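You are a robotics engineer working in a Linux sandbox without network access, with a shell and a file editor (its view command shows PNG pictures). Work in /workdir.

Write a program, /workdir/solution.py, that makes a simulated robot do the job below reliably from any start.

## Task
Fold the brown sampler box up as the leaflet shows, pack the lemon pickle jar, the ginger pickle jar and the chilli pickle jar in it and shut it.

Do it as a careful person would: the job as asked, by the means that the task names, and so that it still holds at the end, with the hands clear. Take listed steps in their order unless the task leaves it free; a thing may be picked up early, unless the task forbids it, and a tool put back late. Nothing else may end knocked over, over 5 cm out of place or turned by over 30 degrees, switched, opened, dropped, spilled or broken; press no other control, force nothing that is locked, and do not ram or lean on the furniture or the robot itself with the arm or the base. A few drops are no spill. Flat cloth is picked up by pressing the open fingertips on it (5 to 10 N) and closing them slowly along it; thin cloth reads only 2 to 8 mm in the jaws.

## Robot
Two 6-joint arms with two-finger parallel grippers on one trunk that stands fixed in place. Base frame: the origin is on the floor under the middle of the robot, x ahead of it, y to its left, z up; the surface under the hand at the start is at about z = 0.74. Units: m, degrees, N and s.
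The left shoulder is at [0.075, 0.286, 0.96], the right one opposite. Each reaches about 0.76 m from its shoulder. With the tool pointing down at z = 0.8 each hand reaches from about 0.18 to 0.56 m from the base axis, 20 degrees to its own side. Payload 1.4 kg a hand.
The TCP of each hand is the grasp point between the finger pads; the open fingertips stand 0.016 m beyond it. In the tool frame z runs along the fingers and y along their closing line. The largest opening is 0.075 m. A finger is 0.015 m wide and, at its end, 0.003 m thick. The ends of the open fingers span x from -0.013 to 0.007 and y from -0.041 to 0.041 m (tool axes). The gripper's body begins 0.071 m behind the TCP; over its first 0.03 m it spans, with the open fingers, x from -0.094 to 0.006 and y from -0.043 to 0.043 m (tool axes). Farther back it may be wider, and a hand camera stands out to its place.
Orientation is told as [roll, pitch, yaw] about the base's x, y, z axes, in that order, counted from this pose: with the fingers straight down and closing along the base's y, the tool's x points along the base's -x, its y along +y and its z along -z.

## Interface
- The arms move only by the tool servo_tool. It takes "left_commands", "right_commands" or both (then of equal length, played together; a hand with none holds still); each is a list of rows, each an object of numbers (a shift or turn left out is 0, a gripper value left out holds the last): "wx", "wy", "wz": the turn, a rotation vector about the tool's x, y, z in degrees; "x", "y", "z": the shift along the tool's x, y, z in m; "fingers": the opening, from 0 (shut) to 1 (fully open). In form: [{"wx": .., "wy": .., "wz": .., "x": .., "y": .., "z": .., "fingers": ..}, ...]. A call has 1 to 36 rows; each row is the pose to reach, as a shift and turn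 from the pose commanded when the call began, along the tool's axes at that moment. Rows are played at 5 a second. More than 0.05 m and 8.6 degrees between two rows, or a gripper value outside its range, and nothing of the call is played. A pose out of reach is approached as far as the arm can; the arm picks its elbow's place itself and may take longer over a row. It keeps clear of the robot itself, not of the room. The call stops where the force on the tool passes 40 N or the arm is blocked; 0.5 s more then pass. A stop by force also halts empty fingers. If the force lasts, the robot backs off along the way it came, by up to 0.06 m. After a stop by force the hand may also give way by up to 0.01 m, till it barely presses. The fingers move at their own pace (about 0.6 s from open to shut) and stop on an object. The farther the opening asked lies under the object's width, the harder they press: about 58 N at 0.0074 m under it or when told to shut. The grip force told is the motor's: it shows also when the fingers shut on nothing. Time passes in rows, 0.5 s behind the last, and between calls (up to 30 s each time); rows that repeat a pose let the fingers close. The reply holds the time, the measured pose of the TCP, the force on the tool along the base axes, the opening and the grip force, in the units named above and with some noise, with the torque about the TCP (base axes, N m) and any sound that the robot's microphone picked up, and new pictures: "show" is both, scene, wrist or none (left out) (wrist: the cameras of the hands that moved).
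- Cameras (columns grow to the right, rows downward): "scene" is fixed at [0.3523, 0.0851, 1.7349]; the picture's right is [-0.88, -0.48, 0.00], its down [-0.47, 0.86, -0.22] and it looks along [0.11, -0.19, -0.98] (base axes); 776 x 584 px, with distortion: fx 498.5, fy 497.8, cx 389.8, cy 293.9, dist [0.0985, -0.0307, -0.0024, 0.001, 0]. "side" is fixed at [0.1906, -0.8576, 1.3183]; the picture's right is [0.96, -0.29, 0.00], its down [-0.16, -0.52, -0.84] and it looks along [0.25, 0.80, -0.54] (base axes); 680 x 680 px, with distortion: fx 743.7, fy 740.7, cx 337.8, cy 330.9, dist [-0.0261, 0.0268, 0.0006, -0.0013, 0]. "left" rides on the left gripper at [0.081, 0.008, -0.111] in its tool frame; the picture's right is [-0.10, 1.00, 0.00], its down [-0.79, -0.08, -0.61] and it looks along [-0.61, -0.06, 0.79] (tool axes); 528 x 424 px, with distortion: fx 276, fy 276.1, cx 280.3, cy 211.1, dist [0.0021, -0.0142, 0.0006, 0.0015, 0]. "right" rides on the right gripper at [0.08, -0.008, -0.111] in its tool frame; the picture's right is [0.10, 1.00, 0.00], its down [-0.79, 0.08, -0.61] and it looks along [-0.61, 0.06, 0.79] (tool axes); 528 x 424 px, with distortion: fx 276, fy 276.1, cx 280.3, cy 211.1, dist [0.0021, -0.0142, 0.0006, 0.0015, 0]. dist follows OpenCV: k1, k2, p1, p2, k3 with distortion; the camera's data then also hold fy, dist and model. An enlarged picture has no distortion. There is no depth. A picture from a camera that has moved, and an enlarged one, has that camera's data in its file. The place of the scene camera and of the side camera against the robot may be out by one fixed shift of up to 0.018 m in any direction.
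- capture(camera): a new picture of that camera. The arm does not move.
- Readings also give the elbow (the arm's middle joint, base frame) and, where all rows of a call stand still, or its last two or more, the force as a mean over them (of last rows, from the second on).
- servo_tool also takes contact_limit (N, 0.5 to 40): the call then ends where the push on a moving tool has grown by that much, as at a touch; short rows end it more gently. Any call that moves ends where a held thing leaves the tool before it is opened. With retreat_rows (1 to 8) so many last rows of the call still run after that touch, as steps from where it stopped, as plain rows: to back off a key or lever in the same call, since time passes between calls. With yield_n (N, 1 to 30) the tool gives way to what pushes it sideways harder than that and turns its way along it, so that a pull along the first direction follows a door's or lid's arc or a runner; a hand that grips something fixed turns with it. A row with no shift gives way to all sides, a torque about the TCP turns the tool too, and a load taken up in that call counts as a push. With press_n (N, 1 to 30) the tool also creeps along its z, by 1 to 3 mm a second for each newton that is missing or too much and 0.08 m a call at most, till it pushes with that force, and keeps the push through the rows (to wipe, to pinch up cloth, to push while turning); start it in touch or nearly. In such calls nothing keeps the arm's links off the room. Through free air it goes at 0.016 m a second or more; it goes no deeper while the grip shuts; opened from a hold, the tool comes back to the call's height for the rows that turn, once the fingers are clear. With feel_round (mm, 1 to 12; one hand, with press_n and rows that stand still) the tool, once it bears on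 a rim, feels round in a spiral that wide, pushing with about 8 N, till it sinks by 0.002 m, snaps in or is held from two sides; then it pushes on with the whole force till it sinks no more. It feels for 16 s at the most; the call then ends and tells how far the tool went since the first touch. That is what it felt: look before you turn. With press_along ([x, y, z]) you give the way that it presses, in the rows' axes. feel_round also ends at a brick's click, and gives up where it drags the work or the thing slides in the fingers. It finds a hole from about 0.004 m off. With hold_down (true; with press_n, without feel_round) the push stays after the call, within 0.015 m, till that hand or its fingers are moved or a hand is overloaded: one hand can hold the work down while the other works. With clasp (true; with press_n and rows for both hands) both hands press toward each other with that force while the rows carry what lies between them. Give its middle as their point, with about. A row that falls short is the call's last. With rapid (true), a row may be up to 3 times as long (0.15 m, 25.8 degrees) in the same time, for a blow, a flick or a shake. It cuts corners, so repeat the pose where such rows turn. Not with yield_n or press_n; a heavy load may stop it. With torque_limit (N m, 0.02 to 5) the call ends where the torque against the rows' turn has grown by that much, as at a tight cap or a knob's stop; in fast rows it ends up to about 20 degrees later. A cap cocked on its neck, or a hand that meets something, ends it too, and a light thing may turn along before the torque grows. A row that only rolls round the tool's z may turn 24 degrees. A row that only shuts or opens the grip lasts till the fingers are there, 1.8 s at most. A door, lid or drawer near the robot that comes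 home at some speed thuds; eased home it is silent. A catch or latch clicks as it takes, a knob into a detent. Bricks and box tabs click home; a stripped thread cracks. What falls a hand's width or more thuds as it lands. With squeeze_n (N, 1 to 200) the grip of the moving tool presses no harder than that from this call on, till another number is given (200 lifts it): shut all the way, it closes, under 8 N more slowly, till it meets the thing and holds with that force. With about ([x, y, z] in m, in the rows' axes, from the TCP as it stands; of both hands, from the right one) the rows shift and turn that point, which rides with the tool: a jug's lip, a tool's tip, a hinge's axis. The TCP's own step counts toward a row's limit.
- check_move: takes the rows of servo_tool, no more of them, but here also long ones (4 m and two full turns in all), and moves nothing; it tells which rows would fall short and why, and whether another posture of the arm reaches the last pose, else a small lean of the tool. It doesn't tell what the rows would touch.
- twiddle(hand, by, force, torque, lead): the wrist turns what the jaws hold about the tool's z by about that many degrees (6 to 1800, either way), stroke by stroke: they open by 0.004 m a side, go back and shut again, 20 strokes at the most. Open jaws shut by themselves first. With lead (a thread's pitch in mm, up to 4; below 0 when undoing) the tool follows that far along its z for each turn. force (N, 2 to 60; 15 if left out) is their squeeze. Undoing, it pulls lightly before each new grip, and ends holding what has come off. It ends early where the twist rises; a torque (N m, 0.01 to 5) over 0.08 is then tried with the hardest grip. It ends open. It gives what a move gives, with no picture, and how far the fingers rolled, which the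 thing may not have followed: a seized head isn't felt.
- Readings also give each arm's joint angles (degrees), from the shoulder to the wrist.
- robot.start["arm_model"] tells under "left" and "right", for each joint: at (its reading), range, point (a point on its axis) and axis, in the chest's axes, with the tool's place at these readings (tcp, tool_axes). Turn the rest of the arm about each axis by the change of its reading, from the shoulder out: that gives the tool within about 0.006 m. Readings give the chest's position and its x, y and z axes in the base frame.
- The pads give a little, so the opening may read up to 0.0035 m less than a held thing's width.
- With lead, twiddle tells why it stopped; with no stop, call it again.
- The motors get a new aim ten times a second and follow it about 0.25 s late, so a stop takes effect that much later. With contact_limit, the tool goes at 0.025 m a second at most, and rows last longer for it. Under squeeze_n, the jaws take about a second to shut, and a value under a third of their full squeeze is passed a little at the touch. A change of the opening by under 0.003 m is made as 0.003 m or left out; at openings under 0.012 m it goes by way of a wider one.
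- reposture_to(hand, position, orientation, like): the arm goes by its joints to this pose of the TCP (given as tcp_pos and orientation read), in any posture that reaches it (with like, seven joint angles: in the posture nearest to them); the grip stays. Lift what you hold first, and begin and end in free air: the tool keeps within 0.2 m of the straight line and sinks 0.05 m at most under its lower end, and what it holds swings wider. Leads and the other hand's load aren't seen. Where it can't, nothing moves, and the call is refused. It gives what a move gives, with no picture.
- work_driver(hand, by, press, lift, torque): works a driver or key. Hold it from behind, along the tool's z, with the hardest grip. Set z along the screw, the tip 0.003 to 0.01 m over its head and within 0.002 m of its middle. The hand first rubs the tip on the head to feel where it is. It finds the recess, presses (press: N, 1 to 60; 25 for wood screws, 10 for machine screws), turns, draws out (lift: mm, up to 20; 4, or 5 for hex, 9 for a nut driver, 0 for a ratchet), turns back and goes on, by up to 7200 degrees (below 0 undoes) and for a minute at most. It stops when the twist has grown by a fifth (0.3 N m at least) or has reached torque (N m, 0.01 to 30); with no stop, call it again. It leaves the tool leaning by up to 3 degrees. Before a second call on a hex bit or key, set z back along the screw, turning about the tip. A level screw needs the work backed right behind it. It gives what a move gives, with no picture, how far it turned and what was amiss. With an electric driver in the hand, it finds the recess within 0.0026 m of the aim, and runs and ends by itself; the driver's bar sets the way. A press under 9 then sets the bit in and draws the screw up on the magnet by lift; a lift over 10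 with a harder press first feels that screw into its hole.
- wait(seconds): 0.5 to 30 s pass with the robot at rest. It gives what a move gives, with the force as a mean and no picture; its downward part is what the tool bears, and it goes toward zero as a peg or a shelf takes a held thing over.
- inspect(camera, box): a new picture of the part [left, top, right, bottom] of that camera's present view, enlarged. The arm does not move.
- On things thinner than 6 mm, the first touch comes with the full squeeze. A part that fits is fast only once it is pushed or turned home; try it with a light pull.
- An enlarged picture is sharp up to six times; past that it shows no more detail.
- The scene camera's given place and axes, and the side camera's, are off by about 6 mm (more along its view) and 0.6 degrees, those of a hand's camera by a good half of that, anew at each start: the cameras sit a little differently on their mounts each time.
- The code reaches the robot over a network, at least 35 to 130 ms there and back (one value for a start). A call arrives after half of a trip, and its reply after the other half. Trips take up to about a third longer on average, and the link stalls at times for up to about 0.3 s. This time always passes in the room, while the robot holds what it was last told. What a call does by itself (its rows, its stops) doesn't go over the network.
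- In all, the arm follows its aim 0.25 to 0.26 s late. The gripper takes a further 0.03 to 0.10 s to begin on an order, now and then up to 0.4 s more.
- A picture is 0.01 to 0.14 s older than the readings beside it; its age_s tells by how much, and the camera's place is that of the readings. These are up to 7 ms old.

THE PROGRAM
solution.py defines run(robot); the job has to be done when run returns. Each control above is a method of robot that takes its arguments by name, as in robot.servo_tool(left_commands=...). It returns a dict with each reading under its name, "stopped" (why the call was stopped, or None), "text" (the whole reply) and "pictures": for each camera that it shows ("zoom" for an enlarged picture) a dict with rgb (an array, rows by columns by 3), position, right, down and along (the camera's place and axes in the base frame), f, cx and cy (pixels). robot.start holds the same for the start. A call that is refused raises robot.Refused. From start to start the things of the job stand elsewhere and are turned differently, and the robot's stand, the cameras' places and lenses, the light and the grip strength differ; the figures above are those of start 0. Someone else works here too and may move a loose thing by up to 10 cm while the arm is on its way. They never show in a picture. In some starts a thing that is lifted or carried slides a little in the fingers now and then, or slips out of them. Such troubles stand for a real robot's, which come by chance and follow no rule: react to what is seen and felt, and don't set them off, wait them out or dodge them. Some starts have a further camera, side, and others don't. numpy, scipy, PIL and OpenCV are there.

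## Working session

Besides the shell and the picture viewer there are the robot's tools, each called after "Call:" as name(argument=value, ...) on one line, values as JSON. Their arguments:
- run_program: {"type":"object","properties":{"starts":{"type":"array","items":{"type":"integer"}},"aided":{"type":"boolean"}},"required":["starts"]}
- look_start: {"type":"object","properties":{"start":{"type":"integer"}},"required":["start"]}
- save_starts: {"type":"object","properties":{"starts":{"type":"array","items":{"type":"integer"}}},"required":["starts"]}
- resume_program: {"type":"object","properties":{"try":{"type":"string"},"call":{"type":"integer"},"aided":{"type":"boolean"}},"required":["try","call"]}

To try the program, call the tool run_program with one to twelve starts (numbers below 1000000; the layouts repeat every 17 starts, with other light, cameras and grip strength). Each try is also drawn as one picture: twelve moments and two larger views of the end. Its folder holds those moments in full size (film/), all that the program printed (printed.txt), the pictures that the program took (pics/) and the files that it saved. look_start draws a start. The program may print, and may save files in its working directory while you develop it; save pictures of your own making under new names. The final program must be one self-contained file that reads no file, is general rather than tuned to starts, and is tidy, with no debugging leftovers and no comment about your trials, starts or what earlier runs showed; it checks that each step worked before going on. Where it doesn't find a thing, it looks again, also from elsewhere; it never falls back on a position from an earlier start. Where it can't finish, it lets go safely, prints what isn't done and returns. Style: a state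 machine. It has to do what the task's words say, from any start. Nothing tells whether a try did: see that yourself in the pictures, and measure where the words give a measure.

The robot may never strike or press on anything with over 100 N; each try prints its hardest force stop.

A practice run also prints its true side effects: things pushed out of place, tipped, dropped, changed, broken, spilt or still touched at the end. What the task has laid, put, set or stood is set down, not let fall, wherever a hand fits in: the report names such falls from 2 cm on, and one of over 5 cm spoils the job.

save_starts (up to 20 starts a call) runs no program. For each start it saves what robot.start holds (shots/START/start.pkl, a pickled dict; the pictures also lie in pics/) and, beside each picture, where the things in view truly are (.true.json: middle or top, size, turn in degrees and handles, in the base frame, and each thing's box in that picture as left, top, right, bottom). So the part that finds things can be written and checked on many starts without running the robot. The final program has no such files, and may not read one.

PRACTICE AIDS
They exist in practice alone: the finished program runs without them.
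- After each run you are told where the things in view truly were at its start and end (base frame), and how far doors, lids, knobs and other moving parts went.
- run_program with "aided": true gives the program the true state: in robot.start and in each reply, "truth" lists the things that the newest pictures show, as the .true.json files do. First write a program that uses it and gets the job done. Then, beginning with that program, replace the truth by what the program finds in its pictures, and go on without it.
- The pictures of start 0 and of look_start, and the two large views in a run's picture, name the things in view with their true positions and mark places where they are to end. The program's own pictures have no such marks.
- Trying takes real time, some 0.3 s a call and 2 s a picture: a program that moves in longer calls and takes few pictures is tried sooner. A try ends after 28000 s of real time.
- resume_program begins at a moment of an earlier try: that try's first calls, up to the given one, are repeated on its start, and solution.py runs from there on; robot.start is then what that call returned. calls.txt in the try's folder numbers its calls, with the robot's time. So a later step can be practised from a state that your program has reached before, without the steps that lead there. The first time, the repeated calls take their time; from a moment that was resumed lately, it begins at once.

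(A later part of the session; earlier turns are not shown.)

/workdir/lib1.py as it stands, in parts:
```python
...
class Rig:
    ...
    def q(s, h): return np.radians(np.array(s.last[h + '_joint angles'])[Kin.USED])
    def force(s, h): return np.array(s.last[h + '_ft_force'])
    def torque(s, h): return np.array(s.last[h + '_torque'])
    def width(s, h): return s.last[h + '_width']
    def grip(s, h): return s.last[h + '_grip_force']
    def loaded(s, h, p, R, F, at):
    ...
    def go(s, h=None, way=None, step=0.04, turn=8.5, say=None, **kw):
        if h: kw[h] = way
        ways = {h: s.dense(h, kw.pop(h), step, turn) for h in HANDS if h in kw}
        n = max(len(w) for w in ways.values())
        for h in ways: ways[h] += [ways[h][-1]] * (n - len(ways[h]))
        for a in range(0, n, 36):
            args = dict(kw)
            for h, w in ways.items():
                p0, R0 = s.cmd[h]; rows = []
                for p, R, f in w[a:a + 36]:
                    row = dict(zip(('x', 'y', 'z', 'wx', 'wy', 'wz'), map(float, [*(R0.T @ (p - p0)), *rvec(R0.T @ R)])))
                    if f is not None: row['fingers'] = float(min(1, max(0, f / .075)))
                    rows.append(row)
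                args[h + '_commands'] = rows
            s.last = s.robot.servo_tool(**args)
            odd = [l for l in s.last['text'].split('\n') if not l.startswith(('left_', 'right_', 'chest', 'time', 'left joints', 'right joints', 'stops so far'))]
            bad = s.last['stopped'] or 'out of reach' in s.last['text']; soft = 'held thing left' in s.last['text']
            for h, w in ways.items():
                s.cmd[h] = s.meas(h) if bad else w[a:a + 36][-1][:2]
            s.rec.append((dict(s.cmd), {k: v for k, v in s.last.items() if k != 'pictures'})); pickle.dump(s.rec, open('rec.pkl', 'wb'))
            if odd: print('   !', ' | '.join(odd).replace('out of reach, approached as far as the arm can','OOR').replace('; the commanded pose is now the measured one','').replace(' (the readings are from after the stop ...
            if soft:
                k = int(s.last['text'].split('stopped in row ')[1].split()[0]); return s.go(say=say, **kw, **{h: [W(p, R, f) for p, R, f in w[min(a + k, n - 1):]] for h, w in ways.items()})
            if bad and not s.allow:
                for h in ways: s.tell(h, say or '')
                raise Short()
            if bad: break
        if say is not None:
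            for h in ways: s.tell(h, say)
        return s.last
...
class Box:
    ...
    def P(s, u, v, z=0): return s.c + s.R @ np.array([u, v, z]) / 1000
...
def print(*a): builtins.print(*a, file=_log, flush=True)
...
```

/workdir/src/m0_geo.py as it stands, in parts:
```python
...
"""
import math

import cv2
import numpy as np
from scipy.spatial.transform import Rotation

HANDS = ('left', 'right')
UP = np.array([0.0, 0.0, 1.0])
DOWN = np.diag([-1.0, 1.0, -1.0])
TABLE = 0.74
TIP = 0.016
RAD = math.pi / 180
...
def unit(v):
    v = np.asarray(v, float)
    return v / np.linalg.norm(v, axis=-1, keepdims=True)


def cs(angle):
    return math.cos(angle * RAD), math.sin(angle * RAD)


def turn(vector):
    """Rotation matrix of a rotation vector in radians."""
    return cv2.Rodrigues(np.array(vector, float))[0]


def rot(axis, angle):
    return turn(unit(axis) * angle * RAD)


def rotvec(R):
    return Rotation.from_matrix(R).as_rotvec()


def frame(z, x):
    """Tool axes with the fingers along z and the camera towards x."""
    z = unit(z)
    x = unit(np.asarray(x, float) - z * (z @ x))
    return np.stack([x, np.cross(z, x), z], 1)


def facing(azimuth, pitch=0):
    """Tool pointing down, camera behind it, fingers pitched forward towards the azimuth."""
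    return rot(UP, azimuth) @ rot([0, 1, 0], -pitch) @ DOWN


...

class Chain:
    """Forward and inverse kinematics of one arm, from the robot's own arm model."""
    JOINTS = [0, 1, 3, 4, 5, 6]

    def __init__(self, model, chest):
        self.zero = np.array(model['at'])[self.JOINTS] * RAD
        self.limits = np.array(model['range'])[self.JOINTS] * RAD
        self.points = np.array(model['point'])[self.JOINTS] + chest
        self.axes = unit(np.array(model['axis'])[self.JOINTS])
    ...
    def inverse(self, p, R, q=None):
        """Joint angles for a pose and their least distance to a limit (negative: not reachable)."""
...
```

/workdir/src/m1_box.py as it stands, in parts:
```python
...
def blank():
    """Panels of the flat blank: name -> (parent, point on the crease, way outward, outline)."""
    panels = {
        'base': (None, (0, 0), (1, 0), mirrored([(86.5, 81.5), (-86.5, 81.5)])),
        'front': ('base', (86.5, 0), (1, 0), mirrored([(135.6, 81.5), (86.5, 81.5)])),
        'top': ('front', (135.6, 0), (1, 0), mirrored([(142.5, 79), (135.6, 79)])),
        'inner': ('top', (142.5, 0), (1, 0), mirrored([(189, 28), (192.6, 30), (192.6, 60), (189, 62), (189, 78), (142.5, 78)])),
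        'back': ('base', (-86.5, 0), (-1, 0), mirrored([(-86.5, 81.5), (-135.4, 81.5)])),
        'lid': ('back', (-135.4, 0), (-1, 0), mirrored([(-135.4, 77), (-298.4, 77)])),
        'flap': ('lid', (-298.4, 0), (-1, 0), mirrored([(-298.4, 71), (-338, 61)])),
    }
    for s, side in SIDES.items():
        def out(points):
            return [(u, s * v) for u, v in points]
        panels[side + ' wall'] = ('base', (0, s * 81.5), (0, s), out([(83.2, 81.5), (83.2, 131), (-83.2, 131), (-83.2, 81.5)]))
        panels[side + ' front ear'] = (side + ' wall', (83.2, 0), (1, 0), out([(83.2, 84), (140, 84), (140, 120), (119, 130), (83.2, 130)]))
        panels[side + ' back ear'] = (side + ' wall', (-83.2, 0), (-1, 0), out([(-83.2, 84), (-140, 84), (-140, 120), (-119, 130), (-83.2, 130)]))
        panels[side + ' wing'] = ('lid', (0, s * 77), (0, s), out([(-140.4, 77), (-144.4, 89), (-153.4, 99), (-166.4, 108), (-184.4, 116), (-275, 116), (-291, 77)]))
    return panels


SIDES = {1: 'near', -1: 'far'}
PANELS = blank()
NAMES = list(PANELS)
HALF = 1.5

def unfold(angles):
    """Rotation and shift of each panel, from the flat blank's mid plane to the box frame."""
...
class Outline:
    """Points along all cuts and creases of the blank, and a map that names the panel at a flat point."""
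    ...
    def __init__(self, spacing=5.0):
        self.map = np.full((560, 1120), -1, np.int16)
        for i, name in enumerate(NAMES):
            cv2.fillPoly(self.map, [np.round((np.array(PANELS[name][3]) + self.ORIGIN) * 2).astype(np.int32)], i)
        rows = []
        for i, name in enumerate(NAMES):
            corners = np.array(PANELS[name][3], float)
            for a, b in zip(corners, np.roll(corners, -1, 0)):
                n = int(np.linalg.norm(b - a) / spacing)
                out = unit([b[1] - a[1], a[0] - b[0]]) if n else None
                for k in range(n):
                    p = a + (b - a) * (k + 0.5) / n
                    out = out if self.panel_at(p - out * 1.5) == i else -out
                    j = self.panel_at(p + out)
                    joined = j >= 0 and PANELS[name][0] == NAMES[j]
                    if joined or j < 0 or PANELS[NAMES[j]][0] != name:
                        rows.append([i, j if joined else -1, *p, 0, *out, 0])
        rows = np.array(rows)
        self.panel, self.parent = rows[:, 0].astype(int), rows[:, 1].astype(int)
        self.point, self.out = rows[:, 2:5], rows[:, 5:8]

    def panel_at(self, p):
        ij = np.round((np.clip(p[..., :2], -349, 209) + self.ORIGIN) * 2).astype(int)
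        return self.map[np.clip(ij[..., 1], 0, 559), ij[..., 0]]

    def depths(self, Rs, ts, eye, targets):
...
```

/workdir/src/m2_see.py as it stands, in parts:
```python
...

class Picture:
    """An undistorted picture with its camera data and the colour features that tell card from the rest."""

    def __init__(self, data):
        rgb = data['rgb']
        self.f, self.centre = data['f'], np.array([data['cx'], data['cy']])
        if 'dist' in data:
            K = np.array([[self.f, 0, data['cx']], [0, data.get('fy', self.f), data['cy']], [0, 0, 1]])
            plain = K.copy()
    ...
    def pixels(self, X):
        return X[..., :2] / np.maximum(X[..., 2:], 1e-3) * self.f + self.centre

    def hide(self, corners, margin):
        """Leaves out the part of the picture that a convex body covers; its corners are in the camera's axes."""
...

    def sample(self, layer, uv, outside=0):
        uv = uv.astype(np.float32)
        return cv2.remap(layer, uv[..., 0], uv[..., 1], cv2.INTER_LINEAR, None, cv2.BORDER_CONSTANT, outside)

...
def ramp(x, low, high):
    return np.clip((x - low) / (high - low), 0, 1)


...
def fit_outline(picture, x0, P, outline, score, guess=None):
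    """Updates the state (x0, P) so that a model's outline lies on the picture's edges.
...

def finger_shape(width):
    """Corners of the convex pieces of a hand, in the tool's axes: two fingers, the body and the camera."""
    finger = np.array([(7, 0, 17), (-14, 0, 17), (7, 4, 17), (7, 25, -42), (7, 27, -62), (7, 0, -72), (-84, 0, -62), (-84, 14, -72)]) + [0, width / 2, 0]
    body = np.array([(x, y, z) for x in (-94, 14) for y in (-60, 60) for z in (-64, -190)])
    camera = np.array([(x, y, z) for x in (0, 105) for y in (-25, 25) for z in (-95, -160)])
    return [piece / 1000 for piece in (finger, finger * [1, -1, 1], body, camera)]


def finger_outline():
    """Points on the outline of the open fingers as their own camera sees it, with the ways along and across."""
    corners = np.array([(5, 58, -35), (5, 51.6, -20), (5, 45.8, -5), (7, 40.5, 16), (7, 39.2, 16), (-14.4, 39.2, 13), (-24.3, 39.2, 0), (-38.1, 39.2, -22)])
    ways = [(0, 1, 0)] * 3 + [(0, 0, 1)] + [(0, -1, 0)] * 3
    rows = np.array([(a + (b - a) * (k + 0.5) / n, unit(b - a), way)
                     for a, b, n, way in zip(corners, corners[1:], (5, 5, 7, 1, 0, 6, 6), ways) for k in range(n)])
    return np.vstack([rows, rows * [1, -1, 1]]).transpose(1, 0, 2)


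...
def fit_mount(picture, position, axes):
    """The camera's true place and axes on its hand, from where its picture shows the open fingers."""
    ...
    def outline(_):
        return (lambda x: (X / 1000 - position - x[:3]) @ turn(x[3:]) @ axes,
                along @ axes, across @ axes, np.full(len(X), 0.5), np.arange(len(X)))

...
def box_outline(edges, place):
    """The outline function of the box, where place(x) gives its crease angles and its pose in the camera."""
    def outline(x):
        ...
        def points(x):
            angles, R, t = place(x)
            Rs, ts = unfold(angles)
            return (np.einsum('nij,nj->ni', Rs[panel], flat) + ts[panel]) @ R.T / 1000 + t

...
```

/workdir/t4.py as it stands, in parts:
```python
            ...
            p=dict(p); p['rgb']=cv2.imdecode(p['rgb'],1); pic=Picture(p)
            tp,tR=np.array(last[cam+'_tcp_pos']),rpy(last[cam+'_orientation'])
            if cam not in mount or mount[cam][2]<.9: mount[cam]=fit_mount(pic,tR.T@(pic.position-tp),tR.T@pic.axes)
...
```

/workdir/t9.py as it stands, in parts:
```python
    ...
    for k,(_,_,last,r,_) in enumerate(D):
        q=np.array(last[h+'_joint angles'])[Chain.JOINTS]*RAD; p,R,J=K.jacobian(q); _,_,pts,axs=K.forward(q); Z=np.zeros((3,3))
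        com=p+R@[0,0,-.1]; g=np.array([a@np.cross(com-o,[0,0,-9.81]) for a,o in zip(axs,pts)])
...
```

View /workdir/v/a.png

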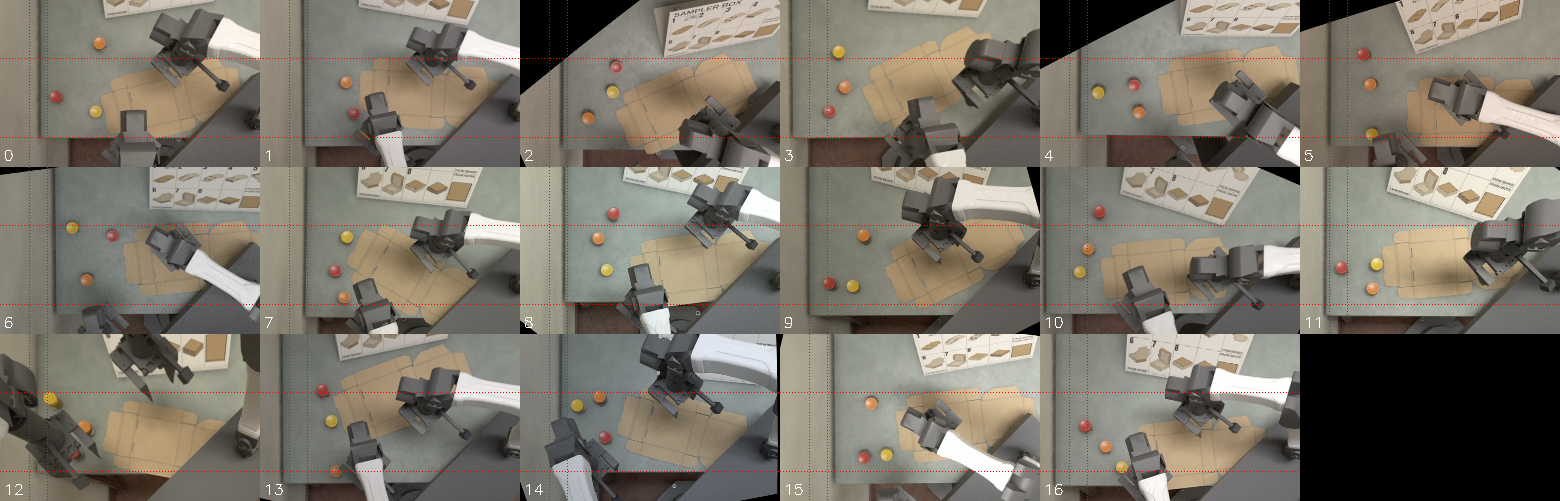

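```bash
cd /workdir && cat > t11.py <<'E'
import pickle,json,glob
exec(''.join(open('src/'+f).read() for f in ('m0_geo.py',)))
for i in range(17):
    s=pickle.load(open(f'shots/{i}/start.pkl','rb')); K={h:Chain(s['arm_model'][h],np.array([0,0,.96])) for h in HANDS}
    T={}
    for f in glob.glob(f'shots/{i}/pics/*.true.json'):
        d=json.load(open(f)); d=d if isinstance(d,list) else d.get('things',d)
        for t in d: T[t['name']]=t
    b=T['brown sampler box']; out='%2d box %.3f %.3f %.3f u%3.0f |'%(i,*b['centre'],b['yaw']-90)
    for n,t in T.items():
        if 'jar' in n and 'goal' not in n:
            c=np.r_[t['centre'][:2],.768]; best=[]
            for h in HANDS:
                d=c-K[h].points[0]; az=math.degrees(math.atan2(d[1],d[0]))
                best.append(next((p for p in range(0,80,5) if K[h].inverse(c,facing(az,p))[1]>2),99))
            out+=' (%.2f %5.2f) L%2d R%2d'%(*c[:2],*best)
    print(out)
print(np.degrees(K['right'].limits).T, K['right'].points[0],s['chest position'])
E
python t11.py
```

```text
 0 box 0.341 -0.120 0.741 u 58 | (0.47  0.06) L 0 R15 (0.64 -0.13) L65 R30 (0.62  0.12) L25 R55
 1 box 0.375 -0.111 0.741 u 41 | (0.38  0.13) L 0 R15 (0.57  0.03) L25 R30 (0.47  0.09) L 0 R20
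 2 box 0.342 -0.080 0.741 u 68 | (0.55  0.02) L20 R25 (0.54  0.15) L 5 R45 (0.60 -0.06) L40 R25
 3 box 0.433 -0.123 0.741 u 70 | (0.72  0.00) L65 R65 (0.61  0.08) L30 R45 (0.59  0.18) L15 R60
 4 box 0.335 -0.209 0.741 u 55 | (0.62  0.10) L25 R50 (0.46  0.04) L 0 R10 (0.55 -0.01) L25 R20
 5 box 0.308 -0.092 0.741 u 46 | (0.47  0.19) L 0 R40 (0.61  0.07) L25 R45 (0.71  0.01) L60 R60
 6 box 0.310 -0.193 0.741 u 51 | (0.67 -0.01) L50 R45 (0.49  0.09) L 0 R25 (0.54 -0.09) L30 R10
 7 box 0.395 -0.064 0.741 u 16 | (0.62 -0.01) L35 R35 (0.47  0.16) L 0 R30 (0.56  0.11) L10 R40
 8 box 0.323 -0.123 0.741 u 52 | (0.52  0.08) L 5 R30 (0.63  0.02) L35 R40 (0.66 -0.08) L55 R35
 9 box 0.344 -0.137 0.741 u 71 | (0.50  0.15) L 0 R35 (0.61 -0.01) L35 R35 (0.57  0.21) L10 R60
10 box 0.443 0.019 0.741 u 50 | (0.64  0.21) L25 R99 (0.68  0.13) L40 R99 (0.75 -0.00) L99 R75
11 box 0.409 -0.085 0.741 u 50 | (0.55  0.08) L15 R35 (0.50  0.16) L 0 R35 (0.63  0.18) L25 R75
12 box 0.327 -0.128 0.741 u 35 | (0.69  0.04) L45 R60 (0.53  0.03) L15 R20 (0.49  0.12) L 0 R30
13 box 0.503 -0.160 0.741 u 65 | (0.58  0.06) L25 R35 (0.44  0.18) L 0 R30 (0.69 -0.00) L55 R50
14 box 0.380 -0.140 0.741 u 30 | (0.68  0.05) L45 R60 (0.64 -0.03) L45 R40 (0.52  0.06) L10 R25
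15 box 0.335 -0.186 0.741 u 51 | (0.42  0.05) L 0 R 5 (0.60 -0.05) L40 R25 (0.48  0.12) L 0 R25
16 box 0.338 -0.038 0.741 u 52 | (0.45  0.16) L 0 R30 (0.55  0.14) L10 R45 (0.66  0.14) L35 R75
[[-148.  -88.    2.  -88.    2. -118.]
 [ 173.  118.  175.   88.  178.  118.]] [ 0.06   -0.3     0.9191] [0.0, -0.0001, 0.9601]
```

```bash
cd /workdir
cat > t12.py <<'E'
import pickle,json,glob
exec(''.join(open('src/'+f).read() for f in ('m0_geo.py','m1_box.py','m2_see.py')))
np.set_printoptions(precision=2,suppress=True,linewidth=200)
S={}; crops=[]
for i in range(17):
    s=pickle.load(open(f'shots/{i}/start.pkl','rb'))
    for cam,d in s['pictures'].items():
        T=json.load(open(glob.glob(f'shots/{i}/pics/*{cam}.true.json')[0])); T=T if isinstance(T,list) else T['things']
        pic=Picture(d); r,g,b=np.log(cv2.GaussianBlur(pic.rgb.astype(np.float32),(0,0),.7)+6).transpose(2,0,1)
        for t in T:
            if 'jar' in t['name'] and 'goal' not in t['name']:
                X=(np.r_[t['centre'][:2],.78]-pic.position)@pic.axes; uv=pic.pixels(X).round().astype(int); k=int(.045*pic.f/X[2])
                if uv.min()<k or uv[0]+k>=r.shape[1] or uv[1]+k>=r.shape[0]: continue
                sl=np.s_[uv[1]-k:uv[1]+k,uv[0]-k:uv[0]+k]; sc=(r-b+1.0*r)[sl]; m=sc>np.percentile(sc,92)
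                S.setdefault(t['name'],[]).append([np.median((r-g)[sl][m]),np.median((g-b)[sl][m]),np.median(r[sl][m])])
                if i%3==0: crops.append(cv2.resize(pic.rgb[sl][:,:,::-1],(70,70),interpolation=cv2.INTER_CUBIC))
for n,v in S.items(): print(n,len(v),np.percentile(v,[3,10,50,90,100],axis=0).T)
cv2.imwrite('v/a.png',np.vstack([np.hstack(crops[k:k+15]) for k in range(0,len(crops)-14,15)]))
E
python t12.py
```

```text
lemon pickle jar 67 [[-0.03  0.06  0.22  0.26  0.33]
 [ 0.08  0.23  1.3   1.44  1.53]
 [ 4.07  4.47  5.12  5.29  5.55]]
ginger pickle jar 68 [[-0.03  0.04  0.59  0.63  0.69]
 [ 0.06  0.12  0.82  0.92  0.96]
 [ 3.85  4.63  5.08  5.32  5.51]]
chilli pickle jar 66 [[-0.04 -0.01  1.05  1.13  1.19]
 [ 0.04  0.07  0.18  0.26  1.45]
 [ 4.1   4.44  4.85  5.05  5.15]]
```

View /workdir/v/a.png

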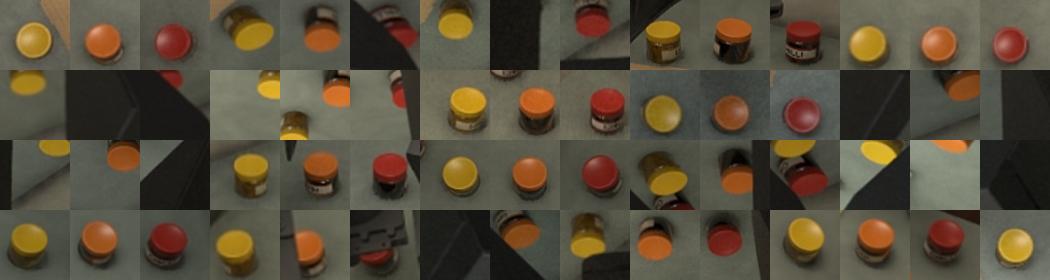

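```bash
cd /workdir && python - <<'E'
s=open('src/m0_geo.py').read()
a=s.index('class Chain:')
s=s[:a]+'''def skew(v):
    return np.array([[0, -v[2], v[1]], [v[2], 0, -v[0]], [-v[1], v[0], 0]])


def bearing(v):
    return math.degrees(math.atan2(v[1], v[0]))


# A pose of the point midway between the fingertips, with the opening in mm and the force
# that the hand is to exert at a point (at the fingertips unless given).
Aim = collections.namedtuple('Aim', 'tip R opening force at', defaults=(None,) * 5)


class Frame:
    """Axes at a point of the room, in which places are told in millimetres."""

    def __init__(self, origin, axes):
        self.origin, self.axes = np.asarray(origin, float), np.asarray(axes, float)

    def point(self, p):
        return self.origin + np.asarray(p, float) @ self.axes.T / 1000

    def local(self, X):
        return (X - self.origin) @ self.axes * 1000

    def aim(self, tip, fingers, camera, opening=None, force=None, at=None):
        return Aim(self.point(tip), frame(self.axes @ fingers, self.axes @ camera), opening,
                   None if force is None else self.axes @ force, None if at is None else self.point(at))

    def crease(self, point, outward, camera):
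        return Crease(self.point(point), self.axes @ np.array([outward, camera, UP], float).T)


def way(angle):
    """Direction of a panel that is folded up by this angle, in the axes of its crease."""
    c, s = cs(angle)
    return np.array([c, 0, s])


class Crease(Frame):
    """Axes at a crease: outward, along it towards the hand's camera, and towards the inside face."""

    def jaws(self, tip, angle, opening, pitch=0, force=None, at=None):
        """The jaws parallel to a panel at this angle, pitched over towards the camera."""
        c, s = cs(pitch)
        return self.aim(tip, -way(angle) * c - ALONG * s, ALONG, opening, force, at)

    def astride(self, angle, opening, radius, pitch=0, force=None):
        return self.jaws(way(angle) * radius, angle, opening, pitch, force)

    def finger(self, tip, angle, gap, opening=None, pitch=0, force=None):
        """The same, told by the tip of the finger on the inside (gap > 0) or on the outside (gap < 0)."""
        opening = abs(gap) if opening is None else opening
        return self.jaws(tip + way(angle - 90) * gap / 2, angle, opening, pitch, force, tip)


def lying(x, y, heading):
    """The frame of the box when it lies at this place."""
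    return Frame([x, y, TABLE], rot(UP, heading))


class Chain:
    """Forward and inverse kinematics of one arm, from the robot's own arm model."""
    JOINTS = [0, 1, 3, 4, 5, 6]

    def __init__(self, model, chest):
        self.zero = np.array(model['at'])[self.JOINTS] * RAD
        self.limits = np.array(model['range'])[self.JOINTS] * RAD
        self.points = np.array(model['point'])[self.JOINTS] + chest
        self.axes = unit(np.array(model['axis'])[self.JOINTS])
        self.skews = np.array([skew(axis) for axis in self.axes])
        u, _, v = np.linalg.svd(np.array(model['tool_axes']).T)
        self.tool = u @ v
        self.tip = np.array(model['tcp']) + chest + self.tool[:, 2] * TIP

    def forward(self, q):
        """Fingertips, tool axes and each joint's point and axis; q may be a stack of postures."""
        d = (q - self.zero)[..., None, None]
        turns = np.eye(3) + np.sin(d) * self.skews + (1 - np.cos(d)) * (self.skews @ self.skews)
        R, t, points, axes = np.eye(3) + 0 * d[..., 0, :, :], 0, [], []
        for i in range(6):
            points.append(R @ self.points[i] + t)
            axes.append(R @ self.axes[i])
            R = R @ turns[..., i, :, :]
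            t = points[-1] - R @ self.points[i]
        return R @ self.tip + t, R @ self.tool, np.stack(points, -2), np.stack(axes, -2)

    def jacobian(self, q):
        tip, R, points, axes = self.forward(q)
        return tip, R, np.vstack([np.cross(axes, tip - points).T, axes.T])

    def inverse(self, tip, R, q=None):
        """Joint angles for a pose and their least distance to a limit (negative: not reachable)."""
        if q is None:
            azimuth = bearing(tip - R[:, 2] * 0.17 - self.points[0]) * RAD * np.sign(self.axes[0][2])
            for roll in (0, -1.3, 1.3):
                found = self.inverse(tip, R, [azimuth, 0.6, 1.7, 0.5, 1.57, roll])
                if found[1] > -20:
                    break
            return found
        q = np.array(q, float)
        for _ in range(25):
            reached, axes, J = self.jacobian(q)
            error = np.r_[tip - reached, 0.2 * rotvec(R @ axes.T)]
            if np.linalg.norm(error) < 1e-4:
                break
            J[3:] *= 0.2
            dq = np.linalg.solve(J.T @ J + 1e-4 * np.eye(6), J.T @ error)
            q += dq * min(1, 0.4 / np.abs(dq).max())
            q[2] = max(q[2], 0.01)
        q = (q + math.pi) % (2 * math.pi) - math.pi
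        margin = np.minimum(q - self.limits[:, 0], self.limits[:, 1] - q).min() / RAD
        return q, margin if np.linalg.norm(error) < 1e-3 else -99
'''
s=s.replace('import math\n','import collections\nimport itertools\nimport math\nimport re\n').replace('from scipy.spatial.transform','from scipy.spatial import cKDTree\nfrom scipy.spatial.transform').replace("DOWN = np.diag","ALONG = np.array([0.0, 1.0, 0.0])\nDOWN = np.diag")
open('src/m0_geo.py','w').write(s)
s=open('src/m1_box.py').read()
s=s.replace("(-184.4, 116), (-275, 116)","(-184.4, 117), (-276, 117)").replace("(140, 84), (140, 120)","(141, 84), (141, 120)")
s=s.replace("""        rows = []
        for i, name in enumerate(NAMES):
            corners = np.array(PANELS[name][3], float)
""","""        rows = []
        for i, corners in [(i, PANELS[name][3]) for i, name in enumerate(NAMES)] + [(0, slot) for slot in SLOTS]:
            corners = np.array(corners, float)
""")
s=s.replace("""            cv2.fillPoly(self.map, [np.round((np.array(PANELS[name][3]) + self.ORIGIN) * 2).astype(np.int32)], i)
""","""            cv2.fillPoly(self.map, [self.cell(PANELS[name][3])], i)
        cv2.fillPoly(self.map, [self.cell(slot) for slot in SLOTS], -1)
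""")
s=s.replace("""    def panel_at(self, p):
        ij = np.round((np.clip(p[..., :2], -349, 209) + self.ORIGIN) * 2).astype(int)
        return self.map[np.clip(ij[..., 1], 0, 559), ij[..., 0]]
""","""        grid = np.stack(np.meshgrid(np.arange(-340, 200, 7.0), np.arange(-133, 134, 7.0), 0), -1).reshape(-1, 3)
        self.cloud = np.vstack([grid[self.panel_at(grid) >= 0], self.point])
        self.cloud_panel = np.r_[self.panel_at(grid)[self.panel_at(grid) >= 0], self.panel]

    def cell(self, p):
        return np.round((np.clip(np.array(p)[..., :2], (-349, -139), (209, 139)) + self.ORIGIN) * 2).astype(np.int32)

    def panel_at(self, p):
        ij = self.cell(p)
        return self.map[ij[..., 1], ij[..., 0]]

    def surface(self, angles):
        \"\"\"Points all over the card, in the box frame.\"\"\"
        Rs, ts = unfold(angles)
        return np.einsum('nij,nj->ni', Rs[self.cloud_panel], self.cloud) + ts[self.cloud_panel]
""").replace("rows[:, 5:8]\n\n        grid","rows[:, 5:8]\n        grid")
s=s.replace("HALF = 1.5","SLOTS = [[(75, s * 26.5), (80.7, s * 26.5), (80.7, s * 63.3), (75, s * 63.3)] for s in SIDES]\nHALF = 1.5")
open('src/m1_box.py','w').write(s)
s=open('src/m2_see.py').read()
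a=s.index('def finger_shape'); b=s.index('def finger_outline')
s=s[:a]+'''def hand_pieces(opening):
    """Corners of the two fingers and the body, in the tool's axes, from the point between the fingertips."""
    finger = np.array([(7, 0, 1), (-14, 0, 1), (7, 4, 1), (7, 25, -58), (7, 27, -78), (7, 0, -88), (-84, 0, -78), (-84, 14, -88)])
    finger = finger + [0, opening / 2, 0]
    body = np.array(list(itertools.product((-94, 14), (-60, 60), (-80, -200))))
    return finger / 1000, finger * [1, -1, 1] / 1000, body / 1000


'''+s[b:]
s=s.replace("[(5, 58, -35), (5, 51.6, -20), (5, 45.8, -5), (7, 40.5, 16), (7, 39.2, 16), (-14.4, 39.2, 13), (-24.3, 39.2, 0), (-38.1, 39.2, -22)]","[(5, 58, -51), (5, 51.6, -36), (5, 45.8, -21), (7, 40.5, 0),\n                        (7, 39.2, 0), (-14.4, 39.2, -3), (-24.3, 39.2, -16), (-38.1, 39.2, -38)]")
s=s.replace("""    def sample(self, layer""",'''    def hide_balls(self, centres, radii):
        for X, r in zip(centres, radii):
            if X[2] > r:
                size = r * self.f * np.linalg.norm(X) / X[2] ** 2
                cv2.circle(self.hidden, tuple(np.round(self.pixels(X)).astype(int).tolist()), int(size) + 1, 1, -1)

    def lid_colour(self, jar):
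        """How like the colour of this jar's lid each pixel is."""
        redness, yellowness = LIDS[jar]
        away = np.hypot(self.redness - redness, self.warmth - 0.3 * self.redness - yellowness)
        like = ramp(away, 0.5, 0.3) * ramp(self.light, 3.3, 3.7)
        brightest = cv2.dilate(self.light * (like > 0.5), np.ones((31, 31)))
        return (like * ramp(self.light - brightest, -0.65, -0.45)).astype(np.float32)

    def sample(self, layer''')
s=s.replace("class Picture:","LIDS = {'lemon': (0.22, 1.3), 'ginger': (0.59, 0.82), 'chilli': (1.05, 0.18)}\n\n\nclass Picture:")
s+='''

def table_grid(centre, half, cell, height):
    """Points of a level square round the centre."""
    ticks = np.arange(-half, half + cell / 2, cell)
    return np.stack(np.meshgrid(centre[0] + ticks, centre[1] + ticks, height), -1)[:, :, 0]


def correlate(layer, template):
    return cv2.filter2D(layer.astype(np.float32), -1, template.astype(np.float32), borderType=cv2.BORDER_CONSTANT)


def spot_lid(picture, eye, jar, centre, half):
    """The middle of a jar's lid within a square of the table, or None. eye is the camera's frame."""
    grid = table_grid(centre, half, 0.002, TABLE + 0.0365)
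    X = eye.local(grid) / 1000
    uv = picture.pixels(X)
    seen = (1 - picture.sample(picture.hidden, uv, 1)) * (X[..., 2] > 0.03)
    like = picture.sample(picture.lid_colour(jar), uv) * seen
    like = cv2.morphologyEx(like, cv2.MORPH_CLOSE, cv2.getStructuringElement(cv2.MORPH_ELLIPSE, (11, 11)))
    radius = np.hypot(*np.mgrid[-17:18, -17:18]) * 2
    disc, ring = ramp(radius, 23, 21), ramp(radius, 23, 25) * (radius < 34)
    score = (correlate(like, disc) - correlate(like, ring)) / np.maximum(correlate(seen, disc), 0.6 * disc.sum())
    best = np.unravel_index(np.argmax(score), score.shape)
    if score[best] < 0.5:
        return None
    near = np.linalg.norm(grid - grid[best], axis=2) < 0.012
    weight = np.maximum(score - 0.93 * score[best], 0) * near
    return np.r_[np.tensordot(weight, grid, 2)[:2] / weight.sum(), TABLE]


def spot_box(picture, eye, surface, centre, headings):
    """The likeliest places and headings of a box with these surface points, by its brown shape in a picture."""
    cell = 0.005
    grid = table_grid(centre, 0.6, cell, TABLE)
    uv = picture.pixels(eye.local(grid) / 1000)
    seen = 1 - picture.sample(picture.hidden, uv, 1)
    warmth, redness, light = (picture.sample(layer, uv) for layer in (picture.warmth, picture.redness, picture.light))
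    near = (seen > 0.5) & (np.linalg.norm(grid[..., :2] - centre[:2], axis=2) < 0.3)
    table, bright = np.percentile(warmth[near], 15), np.percentile(light[near], 60)
    card = ramp(warmth - table, 0.17, 0.27) * ramp(redness, 0.5, 0.4) * ramp(light - bright, -1.0, -0.7)
    found = []
    for heading in headings:
        X = lying(*centre[:2], heading).point(surface)
        X = eye.origin + (X - eye.origin) * (TABLE - eye.origin[2]) / (X[:, 2:] - eye.origin[2])
        ij = np.clip(np.round((X[:, :2] - centre[:2]) / cell).astype(int) + 80, 0, 160)
        shape = np.zeros((161, 161), np.uint8)
        shape[ij[:, 1], ij[:, 0]] = 1
        shape = cv2.morphologyEx(shape, cv2.MORPH_CLOSE, np.ones((3, 3)))
        score = correlate((2 * card - 1) * seen, 2.0 * shape - cv2.dilate(shape, np.ones((11, 11)))) * (near | (seen <= 0.5))
        best = np.unravel_index(np.argmax(score), score.shape)
        found.append((score[best], *grid[best][:2], heading))
    return [place[1:] for place in sorted(found, reverse=True)[:4]]
'''
open('src/m2_see.py','w').write(s)
E
cat > src/m3_rig.py <<'E'
# ---------------------------------------------------------------- where things are

class Trouble(Exception):
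    """A step did not work."""


def require(condition, problem):
    if not condition:
        raise Trouble(problem)


def error_modes(chain, q):
    """How the fingertips' true pose departs from the read one, per standard deviation of each cause."""
    tip, R, points, axes = chain.forward(q)
    J = chain.jacobian(q)[2] * RAD
    shift, swing = np.vstack([np.eye(3), np.zeros((3, 3))]) / 1000, np.vstack([np.zeros((3, 3)), np.eye(3)]) * RAD
    load = np.cross(axes, tip - R[:, 2] * 0.12 - points)[:, 2] * 9.81
    base = swing - np.vstack([skew(tip - points[0]), np.zeros((3, 3))]) * RAD
    return np.hstack([shift * 6.3, base * 0.65, J[:, 3:] * 1.9, shift @ frame(axes[5], axes[4]), swing @ R * 0.3,
                      J * load * [0.06, 0.06, 0.06, 0.8, 0.8, 0.8], shift * 1.5, swing * 0.35])


class Tracker:
    """A Kalman filter over the box's pose and creases and the errors of the arms and of the fixed camera."""
    SOURCE = {'scene': slice(20, 26), 'left': slice(26, 53), 'right': slice(53, 80)}

    def __init__(self):
        self.x = np.zeros(80)
        self.x[:3] = 0.4, -0.1, TABLE
        self.P = np.diag(np.r_[0.02, 0.02, 0.001, 0.002, 0.002, 0.06, np.full(14, 0.005), np.ones(60)] ** 2)
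        self.posture = dict.fromkeys(HANDS, np.zeros(6))
        self.outline = Outline()

    @staticmethod
    def placed(x):
        return Frame(x[:3], turn([x[3], x[4], 0]) @ turn([0, 0, x[5]]))

    @property
    def box(self):
        return self.placed(self.x.copy())

    @property
    def heading(self):
        return self.x[5] / RAD

    def angle(self, name):
        return self.x[5 + NAMES.index(name)] / RAD

    def panel(self, name):
        """The frame in which a panel has the coordinates that it has in the flat blank."""
        R, t = (part[NAMES.index(name)] for part in unfold(self.x[6:20]))
        return Frame(self.box.point(t), self.box.axes @ R)

    def surface(self):
        return self.outline.surface(self.x[6:20])

    def reset(self, i, value, spread):
        self.P[i], self.P[:, i] = 0, 0
        self.x[i], self.P[i, i] = value, spread ** 2

    def expect(self, name, angle, spread):
        self.reset(5 + NAMES.index(name), angle * RAD, spread * RAD)

    def put(self, x, y, heading, spread):
        for i, value, scale in ((0, x, 0.001), (1, y, 0.001), (5, heading * RAD, 0.25 * RAD)):
            self.reset(i, value, spread * scale)

    def loosen(self, spread, **creases):
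        """Allows for the box having slid by about this many millimetres."""
        self.P[[0, 1, 5], [0, 1, 5]] += (spread * np.array([0.001, 0.001, 0.25 * RAD])) ** 2
        for name, angle in creases.items():
            self.P[5 + NAMES.index(name), 5 + NAMES.index(name)] += (angle * RAD) ** 2

    def kept(self, hand, q):
        """The share of the arm's local error at the last look that still holds in this posture."""
        return math.exp(-np.sum((q - self.posture[hand]) ** 2))

    def error(self, hand, chain, q):
        return error_modes(chain, q) @ (self.x[self.SOURCE[hand]] * np.r_[np.ones(21), np.full(6, self.kept(hand, q))])

    def arrive(self, hand, q):
        local, kept = np.arange(self.SOURCE[hand].stop - 6, self.SOURCE[hand].stop), 0.9 * self.kept(hand, q)
        self.x[local] *= kept
        self.P[local] *= kept
        self.P[:, local] *= kept
        self.P[local, local] += 1 - kept ** 2
        self.posture[hand] = q

    def observe(self, view):
        """Updates the state from a view, if the box's edges are found in it; gives the fit or None."""
        bent = np.flatnonzero(np.abs(self.x[6:20]) > 0.1) + 6
        self.P[bent, bent] += (1.0 * RAD) ** 2
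        M = np.zeros((26, 80))
        M[:20, :20], M[20:, self.SOURCE[view.camera]] = np.eye(20), view.modes

        def place(y):
            box, eye = self.placed(y), view.eye(y[20:])
            return y[6:20], eye.axes.T @ box.axes, eye.local(box.origin) / 1000

        y, S = M @ self.x, M @ self.P @ M.T
        fit = fit_outline(view.picture, y, S, box_outline(self.outline, place), card_edges)
        if fit is None or fit['weight'].sum() < 3 or np.average(fit['support'], weights=fit['weight']) < 0.5:
            return None
        gain = np.linalg.solve(S + np.eye(26) * 1e-13, M @ self.P).T
        self.x = self.x + gain @ (fit['x'] - y)
        self.P = self.P + gain @ (fit['P'] - S) @ gain.T
        self.P = (self.P + self.P.T) / 2
        return fit

    def eye(self, view):
        return view.eye(view.modes @ self.x[self.SOURCE[view.camera]])


class View(collections.namedtuple('View', 'camera picture carrier mount modes')):
    """A picture with the read pose of what carries its camera, the mount on that, and the modes of its error."""

    def eye(self, error):
        R = turn(error[3:]) @ self.carrier.axes
        return Frame(self.carrier.origin + error[:3] + R @ self.mount[0], R @ self.mount[1])


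# ---------------------------------------------------------------- the robot

CHEST = np.array([[-0.1, -0.43, 0.80], [0.15, 0.43, 0.89]])


def hand_balls(opening):
    """Balls that cover a hand, in the tool's axes from between the fingertips: x, y, z and radius."""
    finger = [(x, y + opening / 2, z, r) for x, y, z, r in (
        (2, 2, -5, 5), (-9, 2, -5, 5), (1, 4, -16, 6), (-17, 3, -16, 6), (0, 6, -29, 8), (-28, 4, -29, 7),
        (-3, 9, -45, 11), (-40, 5, -44, 9), (-6, 12, -65, 15), (-56, 6, -61, 11), (-74, 6, -77, 12))]
    finger += [(-15, 26, -100, 24), (-72, 22, -100, 22)]
    middle = [(-35, 0, -110, 28), (0, 0, -135, 36), (0, 0, -175, 45), (50, 0, -140, 12), (90, 0, -138, 20)]
    return np.array(finger + [(x, -y, z, r) for x, y, z, r in finger] + middle) / 1000


class Arm:
    """One arm: its kinematics, its camera's mount, its last readings and the pose last commanded."""
    STIFFNESS = np.array([250, 400, 350, 11, 12, 10.0])

    def __init__(self, name, start, tracker):
        self.name, self.tracker = name, tracker
        self.chain = Chain(start['arm_model'][name], np.array(start['chest position']))
        self.read(start)
        self.command, self.opening = self.reading, self.width
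        picture, (tip, R) = Picture(start['pictures'][name]), self.reading
        self.nominal = R.T @ (picture.position - tip), R.T @ picture.axes
        self.mount = fit_mount(picture, *self.nominal)

    def read(self, reply):
        def value(key):
            return np.array(reply[f'{self.name}_{key}'])
        R = Rotation.from_euler('xyz', value('orientation'), degrees=True).as_matrix() @ DOWN
        self.reading = value('tcp_pos') + R[:, 2] * TIP, R
        self.q = value('joint angles')[Chain.JOINTS] * RAD
        self.width, self.grip, self.force = float(value('width')) * 1000, float(value('grip_force')), value('ft_force')

    @property
    def pose(self):
        """Where the fingertips truly are."""
        error = self.tracker.error(self.name, self.chain, self.q)
        return Aim(self.reading[0] + error[:3], turn(error[3:]) @ self.reading[1])

    def radial(self, point):
        return bearing(point - self.chain.points[0])

    def solve(self, aim, q=None):
        """Posture and margin to the limits for an aim, and the pose to command so that the soft joints give its force."""
        q = self.chain.inverse(aim.tip, aim.R, q)[0]
        error = self.tracker.error(self.name, self.chain, q)
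        tip, R = aim.tip - error[:3], turn(-error[3:]) @ aim.R
        q, margin = self.chain.inverse(tip, R, q)
        if aim.force is not None:
            free_tip, free_R, J = self.chain.jacobian(q)
            lever = np.zeros(3) if aim.at is None else aim.at - aim.tip
            bent_tip, bent_R = self.chain.forward(q + J.T @ np.r_[aim.force, np.cross(lever, aim.force)] / self.STIFFNESS)[:2]
            tip, R = tip + bent_tip - free_tip, bent_R @ free_R.T @ R
        return q, margin, (tip, R)

    def balls(self, Q, opening):
        """Centres and radii of balls that cover the hand and the arm, for a stack of postures."""
        tip, R, points, _ = self.chain.forward(Q)
        hand, k = hand_balls(opening), np.linspace(0, 1, 5)[:, None]
        links = [points[:, None, a] * (1 - k) + points[:, None, a + 1] * k for a in (2, 3)]
        centres = np.concatenate([tip[:, None] + hand[:, :3] @ R.transpose(0, 2, 1)] + links, 1)
        return centres, np.r_[hand[:, 3], np.full(5, 0.05), np.full(5, 0.045)]


class Rig:
    """Moves the arms through aims and takes pictures."""

    def __init__(self, robot, tracker):
        self.robot, self.tracker, self.heard = robot, tracker, ''
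        self.arms = {name: Arm(name, robot.start, tracker) for name in HANDS}
        self.scene = {key: value for key, value in robot.start['pictures']['scene'].items() if key != 'rgb'}
        self.scene_size = robot.start['pictures']['scene']['rgb'].shape[1::-1]

    def rows(self, ways, pace):
        """Evenly spaced commands for each hand, with the hands' aims kept in step."""
        rows = {name: [] for name in ways}
        last = {name: (self.arms[name].command, self.arms[name].q) for name in ways}
        for i in range(max(map(len, ways.values()))):
            legs = {}
            for name, aims in ways.items():
                aim, (begin, q) = aims[min(i, len(aims) - 1)], last[name]
                if aim.tip is not None:
                    q, margin, end = self.arms[name].solve(aim, q)
                    require(margin > -3, 'a pose is out of reach')
                    last[name] = end, q
                end = last[name][0]
                legs[name] = begin, end[0] - begin[0], rotvec(begin[1].T @ end[1]), aim.opening
            n = math.ceil(max(max(np.linalg.norm(d) / 0.04, np.linalg.norm(w) / (8.4 * RAD), 0.01) for _, d, w, _ in legs.values()) / pace)
            for name, ((tip, R), d, w, opening) in legs.items():
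                rows[name] += [(tip + d * k / n, R @ turn(w * k / n), opening) for k in range(1, n + 1)]
        return rows

    def move(self, ways, pace=1.0, holding=False, **options):
        """Plays the aims of one hand or both. Unless a hand is holding a jar, card that leaves the jaws ends nothing."""
        rows = self.rows(ways, pace)
        while any(rows.values()):
            commands = {}
            for name, poses in rows.items():
                tip0, R0 = self.arms[name].command
                commands[name + '_commands'] = [
                    dict(zip(('x', 'y', 'z', 'wx', 'wy', 'wz'), np.r_[R0.T @ (tip - tip0 - (R - R0)[:, 2] * TIP), rotvec(R0.T @ R) / RAD].tolist()),
                         **({} if opening is None else {'fingers': float(np.clip(opening / 75, 0, 1))}))
                    for tip, R, opening in poses[:36]]
            reply = self.take(self.robot.servo_tool(**commands, **options))
            row = re.search(r'stopped in row (\d+)', reply['text'])
            done, short = int(row.group(1)) if row else 36, reply['stopped'] or 'out of reach' in reply['text']
            for name, poses in rows.items():
                arm, played = self.arms[name], poses[:done]
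                arm.command = arm.reading if short else played[-1][:2]
                arm.opening = next((row[2] for row in reversed(played) if row[2] is not None), arm.opening)
            if short:
                require('held thing left' in reply['text'] and not holding, reply['stopped'] or 'a pose is out of reach')
                rows = {name: self.bridge(self.arms[name].command, poses[min(done, len(poses) - 1):]) for name, poses in rows.items()}
            else:
                rows = {name: poses[36:] for name, poses in rows.items()}

    @staticmethod
    def bridge(begin, poses):
        """The remaining commands, led into from where a stop left the hand."""
        (tip, R), (end_tip, end_R, opening) = begin, poses[0]
        return [(tip + (end_tip - tip) * k, R @ turn(rotvec(R.T @ end_R) * k), opening) for k in (1 / 3, 2 / 3)] + poses

    def take(self, reply):
        for arm in self.arms.values():
            arm.read(reply)
        self.heard += reply['text']
        return reply

    def wait(self, seconds):
        self.take(self.robot.wait(seconds=seconds))

    def view(self, camera, centre=None, half=0.3):
        """A new view, with the robot masked out; the fixed camera's may be enlarged round a point."""
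        if centre is None or camera in HANDS:
            picture = Picture(self.robot.capture(camera=camera)['pictures'][camera])
        else:
            X = np.array([self.scene[key] for key in ('right', 'down', 'along')]) @ (centre - self.scene['position'])
            uv, reach = X[:2] / X[2] * self.scene['f'] + [self.scene['cx'], self.scene['cy']], half * self.scene['f'] / X[2]
            window = np.r_[np.maximum(uv - reach, 0), np.minimum(uv + reach, self.scene_size)].astype(int).tolist()
            picture = Picture(self.robot.inspect(camera=camera, box=window)['pictures']['zoom'])
        if camera in HANDS:
            arm = self.arms[camera]
            if arm.width > 74 and arm.mount[2] < 0.9:
                arm.mount = max(arm.mount, fit_mount(picture, *arm.nominal), key=lambda mount: mount[2])
            self.tracker.arrive(camera, arm.q)
            R = picture.axes @ arm.nominal[1].T
            view = View(camera, picture, Frame(picture.position - R @ arm.nominal[0], R), arm.mount, error_modes(arm.chain, arm.q))
            for piece in hand_pieces(arm.width):
                picture.hide((piece - arm.mount[0]) @ arm.mount[1], 1)
        else:
            view = View(camera, picture, Frame(picture.position, picture.axes), (np.zeros(3), np.eye(3)),
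                        np.diag([0.008] * 3 + [0.6 * RAD] * 3))
        eye = self.tracker.eye(view)
        picture.hide(eye.local(np.array(list(itertools.product(*CHEST.T)))) / 1000, 3)
        for name, arm in self.arms.items():
            if name != camera:
                centres, radii = arm.balls(arm.q[None], arm.width)
                picture.hide_balls(eye.local(centres[0]) / 1000, radii + 0.012)
        return view


class Planner:
    """Finds ways for an arm that keep clear of the room, the box, the jars and the other arm."""

    def __init__(self, rig, hand, jars, opening, load=0):
        self.arm, self.opening, self.load, self.jars = rig.arms[hand], opening, load, np.reshape(list(jars), (-1, 3))
        other = rig.arms[HANDS[1 - HANDS.index(hand)]]
        centres, radii = other.balls(other.q[None], other.width)
        self.other = centres[0, radii > 0.0105], radii[radii > 0.0105] + 0.012
        self.card = cKDTree(rig.tracker.box.point(rig.tracker.surface()))

    def gaps(self, Q):
        """For each posture, the least gap to each kind of obstacle."""
        C, r = self.arm.balls(Q, self.opening)
        if self.load:
            tip, R = self.arm.chain.forward(Q)[:2]
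            C, r = np.concatenate([C, (tip - R[:, :, 2] * 0.01)[:, None]], 1), np.r_[r, self.load]
        x, y, z = C.transpose(2, 0, 1)
        jar = np.hypot(np.maximum(np.linalg.norm(C[..., None, :2] - self.jars[:, :2], axis=-1) - 0.022, 0),
                       np.maximum(z - TABLE - 0.04, 0)[..., None]).min(2, initial=1)
        gaps = dict(table=z - TABLE, wall=(0.77 - x - y) * 0.71, jar=jar,
                    leaflet=np.maximum((0.71 + z - TABLE - x + y) * 0.58, (x + y - 0.6) * 0.71),
                    chest=np.linalg.norm(C - np.clip(C, *CHEST), axis=-1),
                    card=np.minimum(self.card.query(C, distance_upper_bound=0.09)[0], 0.09) - HALF / 1000,
                    arm=(np.linalg.norm(C[:, :, None] - self.other[0], axis=-1) - self.other[1]).min(2))
        return {kind: (gap - r).min(1) for kind, gap in gaps.items()}

    def rate(self, aims, ignore=()):
        """The least gap in millimetres along these aims, or less than any gap where one is out of reach."""
        Q, q = [], None
        for aim in aims:
            q, margin, _ = self.arm.solve(aim, q)
            if margin < 1 or q[2] < 14 * RAD:
                return -1000
            Q.append(q)
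        return min(gap.min() for kind, gap in self.gaps(np.array(Q)).items() if kind not in ignore) * 1000

    def route(self, goal):
        """Postures from the present one to the goal, and how badly they cut into the wanted gaps."""
        chain, rng = self.arm.chain, np.random.default_rng(0)
        ends = np.array([self.arm.q, goal])
        end_tips, end_gaps = chain.forward(ends)[0], self.gaps(ends)

        def dense(vias, degrees):
            knots = [ends[0], *vias, ends[1]]
            return np.vstack([np.linspace(a, b, int(np.abs(b - a).max() / (degrees * RAD)) + 2)[1:] for a, b in zip(knots, knots[1:])])

        def cost(vias):
            Q = dense(vias, 2.5)
            travelled = np.linalg.norm(chain.forward(Q)[0][:, None] - end_tips, axis=2)
            short = sum(np.maximum(np.minimum(0.03, (end_gaps[kind] + 0.25 * travelled).min(1)) - 0.003 - gap, 0).sum()
                        for kind, gap in self.gaps(Q).items())
            return short * 3000 + len(Q), short

        low, high = np.maximum(chain.limits[:, 0] + 0.05, [-3, -3, 0.3, -3, 0.25, -3]), chain.limits[:, 1] - [0.05, 0.05, 0.1, 0.05, 0.25, 0.05]
        vias, best = [], cost([])
        for k in range(500 if best[1] > 0 else 0):
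            fresh = k < 100 or not len(vias)
            around = np.linspace(*ends, 5)[1:4] if fresh else vias
            trial = around + rng.normal(size=(3, 6)) * (0.08 if fresh else rng.choice([0.03, 0.12]))
            trial = np.clip(trial + rng.normal(size=6) * (0.35 if fresh else 0.04), low, high)
            if (result := cost(trial)) < best:
                vias, best = trial, result
            if k > 160 and best[1] < 0.001:
                break
        return dense(vias, 6), best[1]
E
```

```text
(no output)
```

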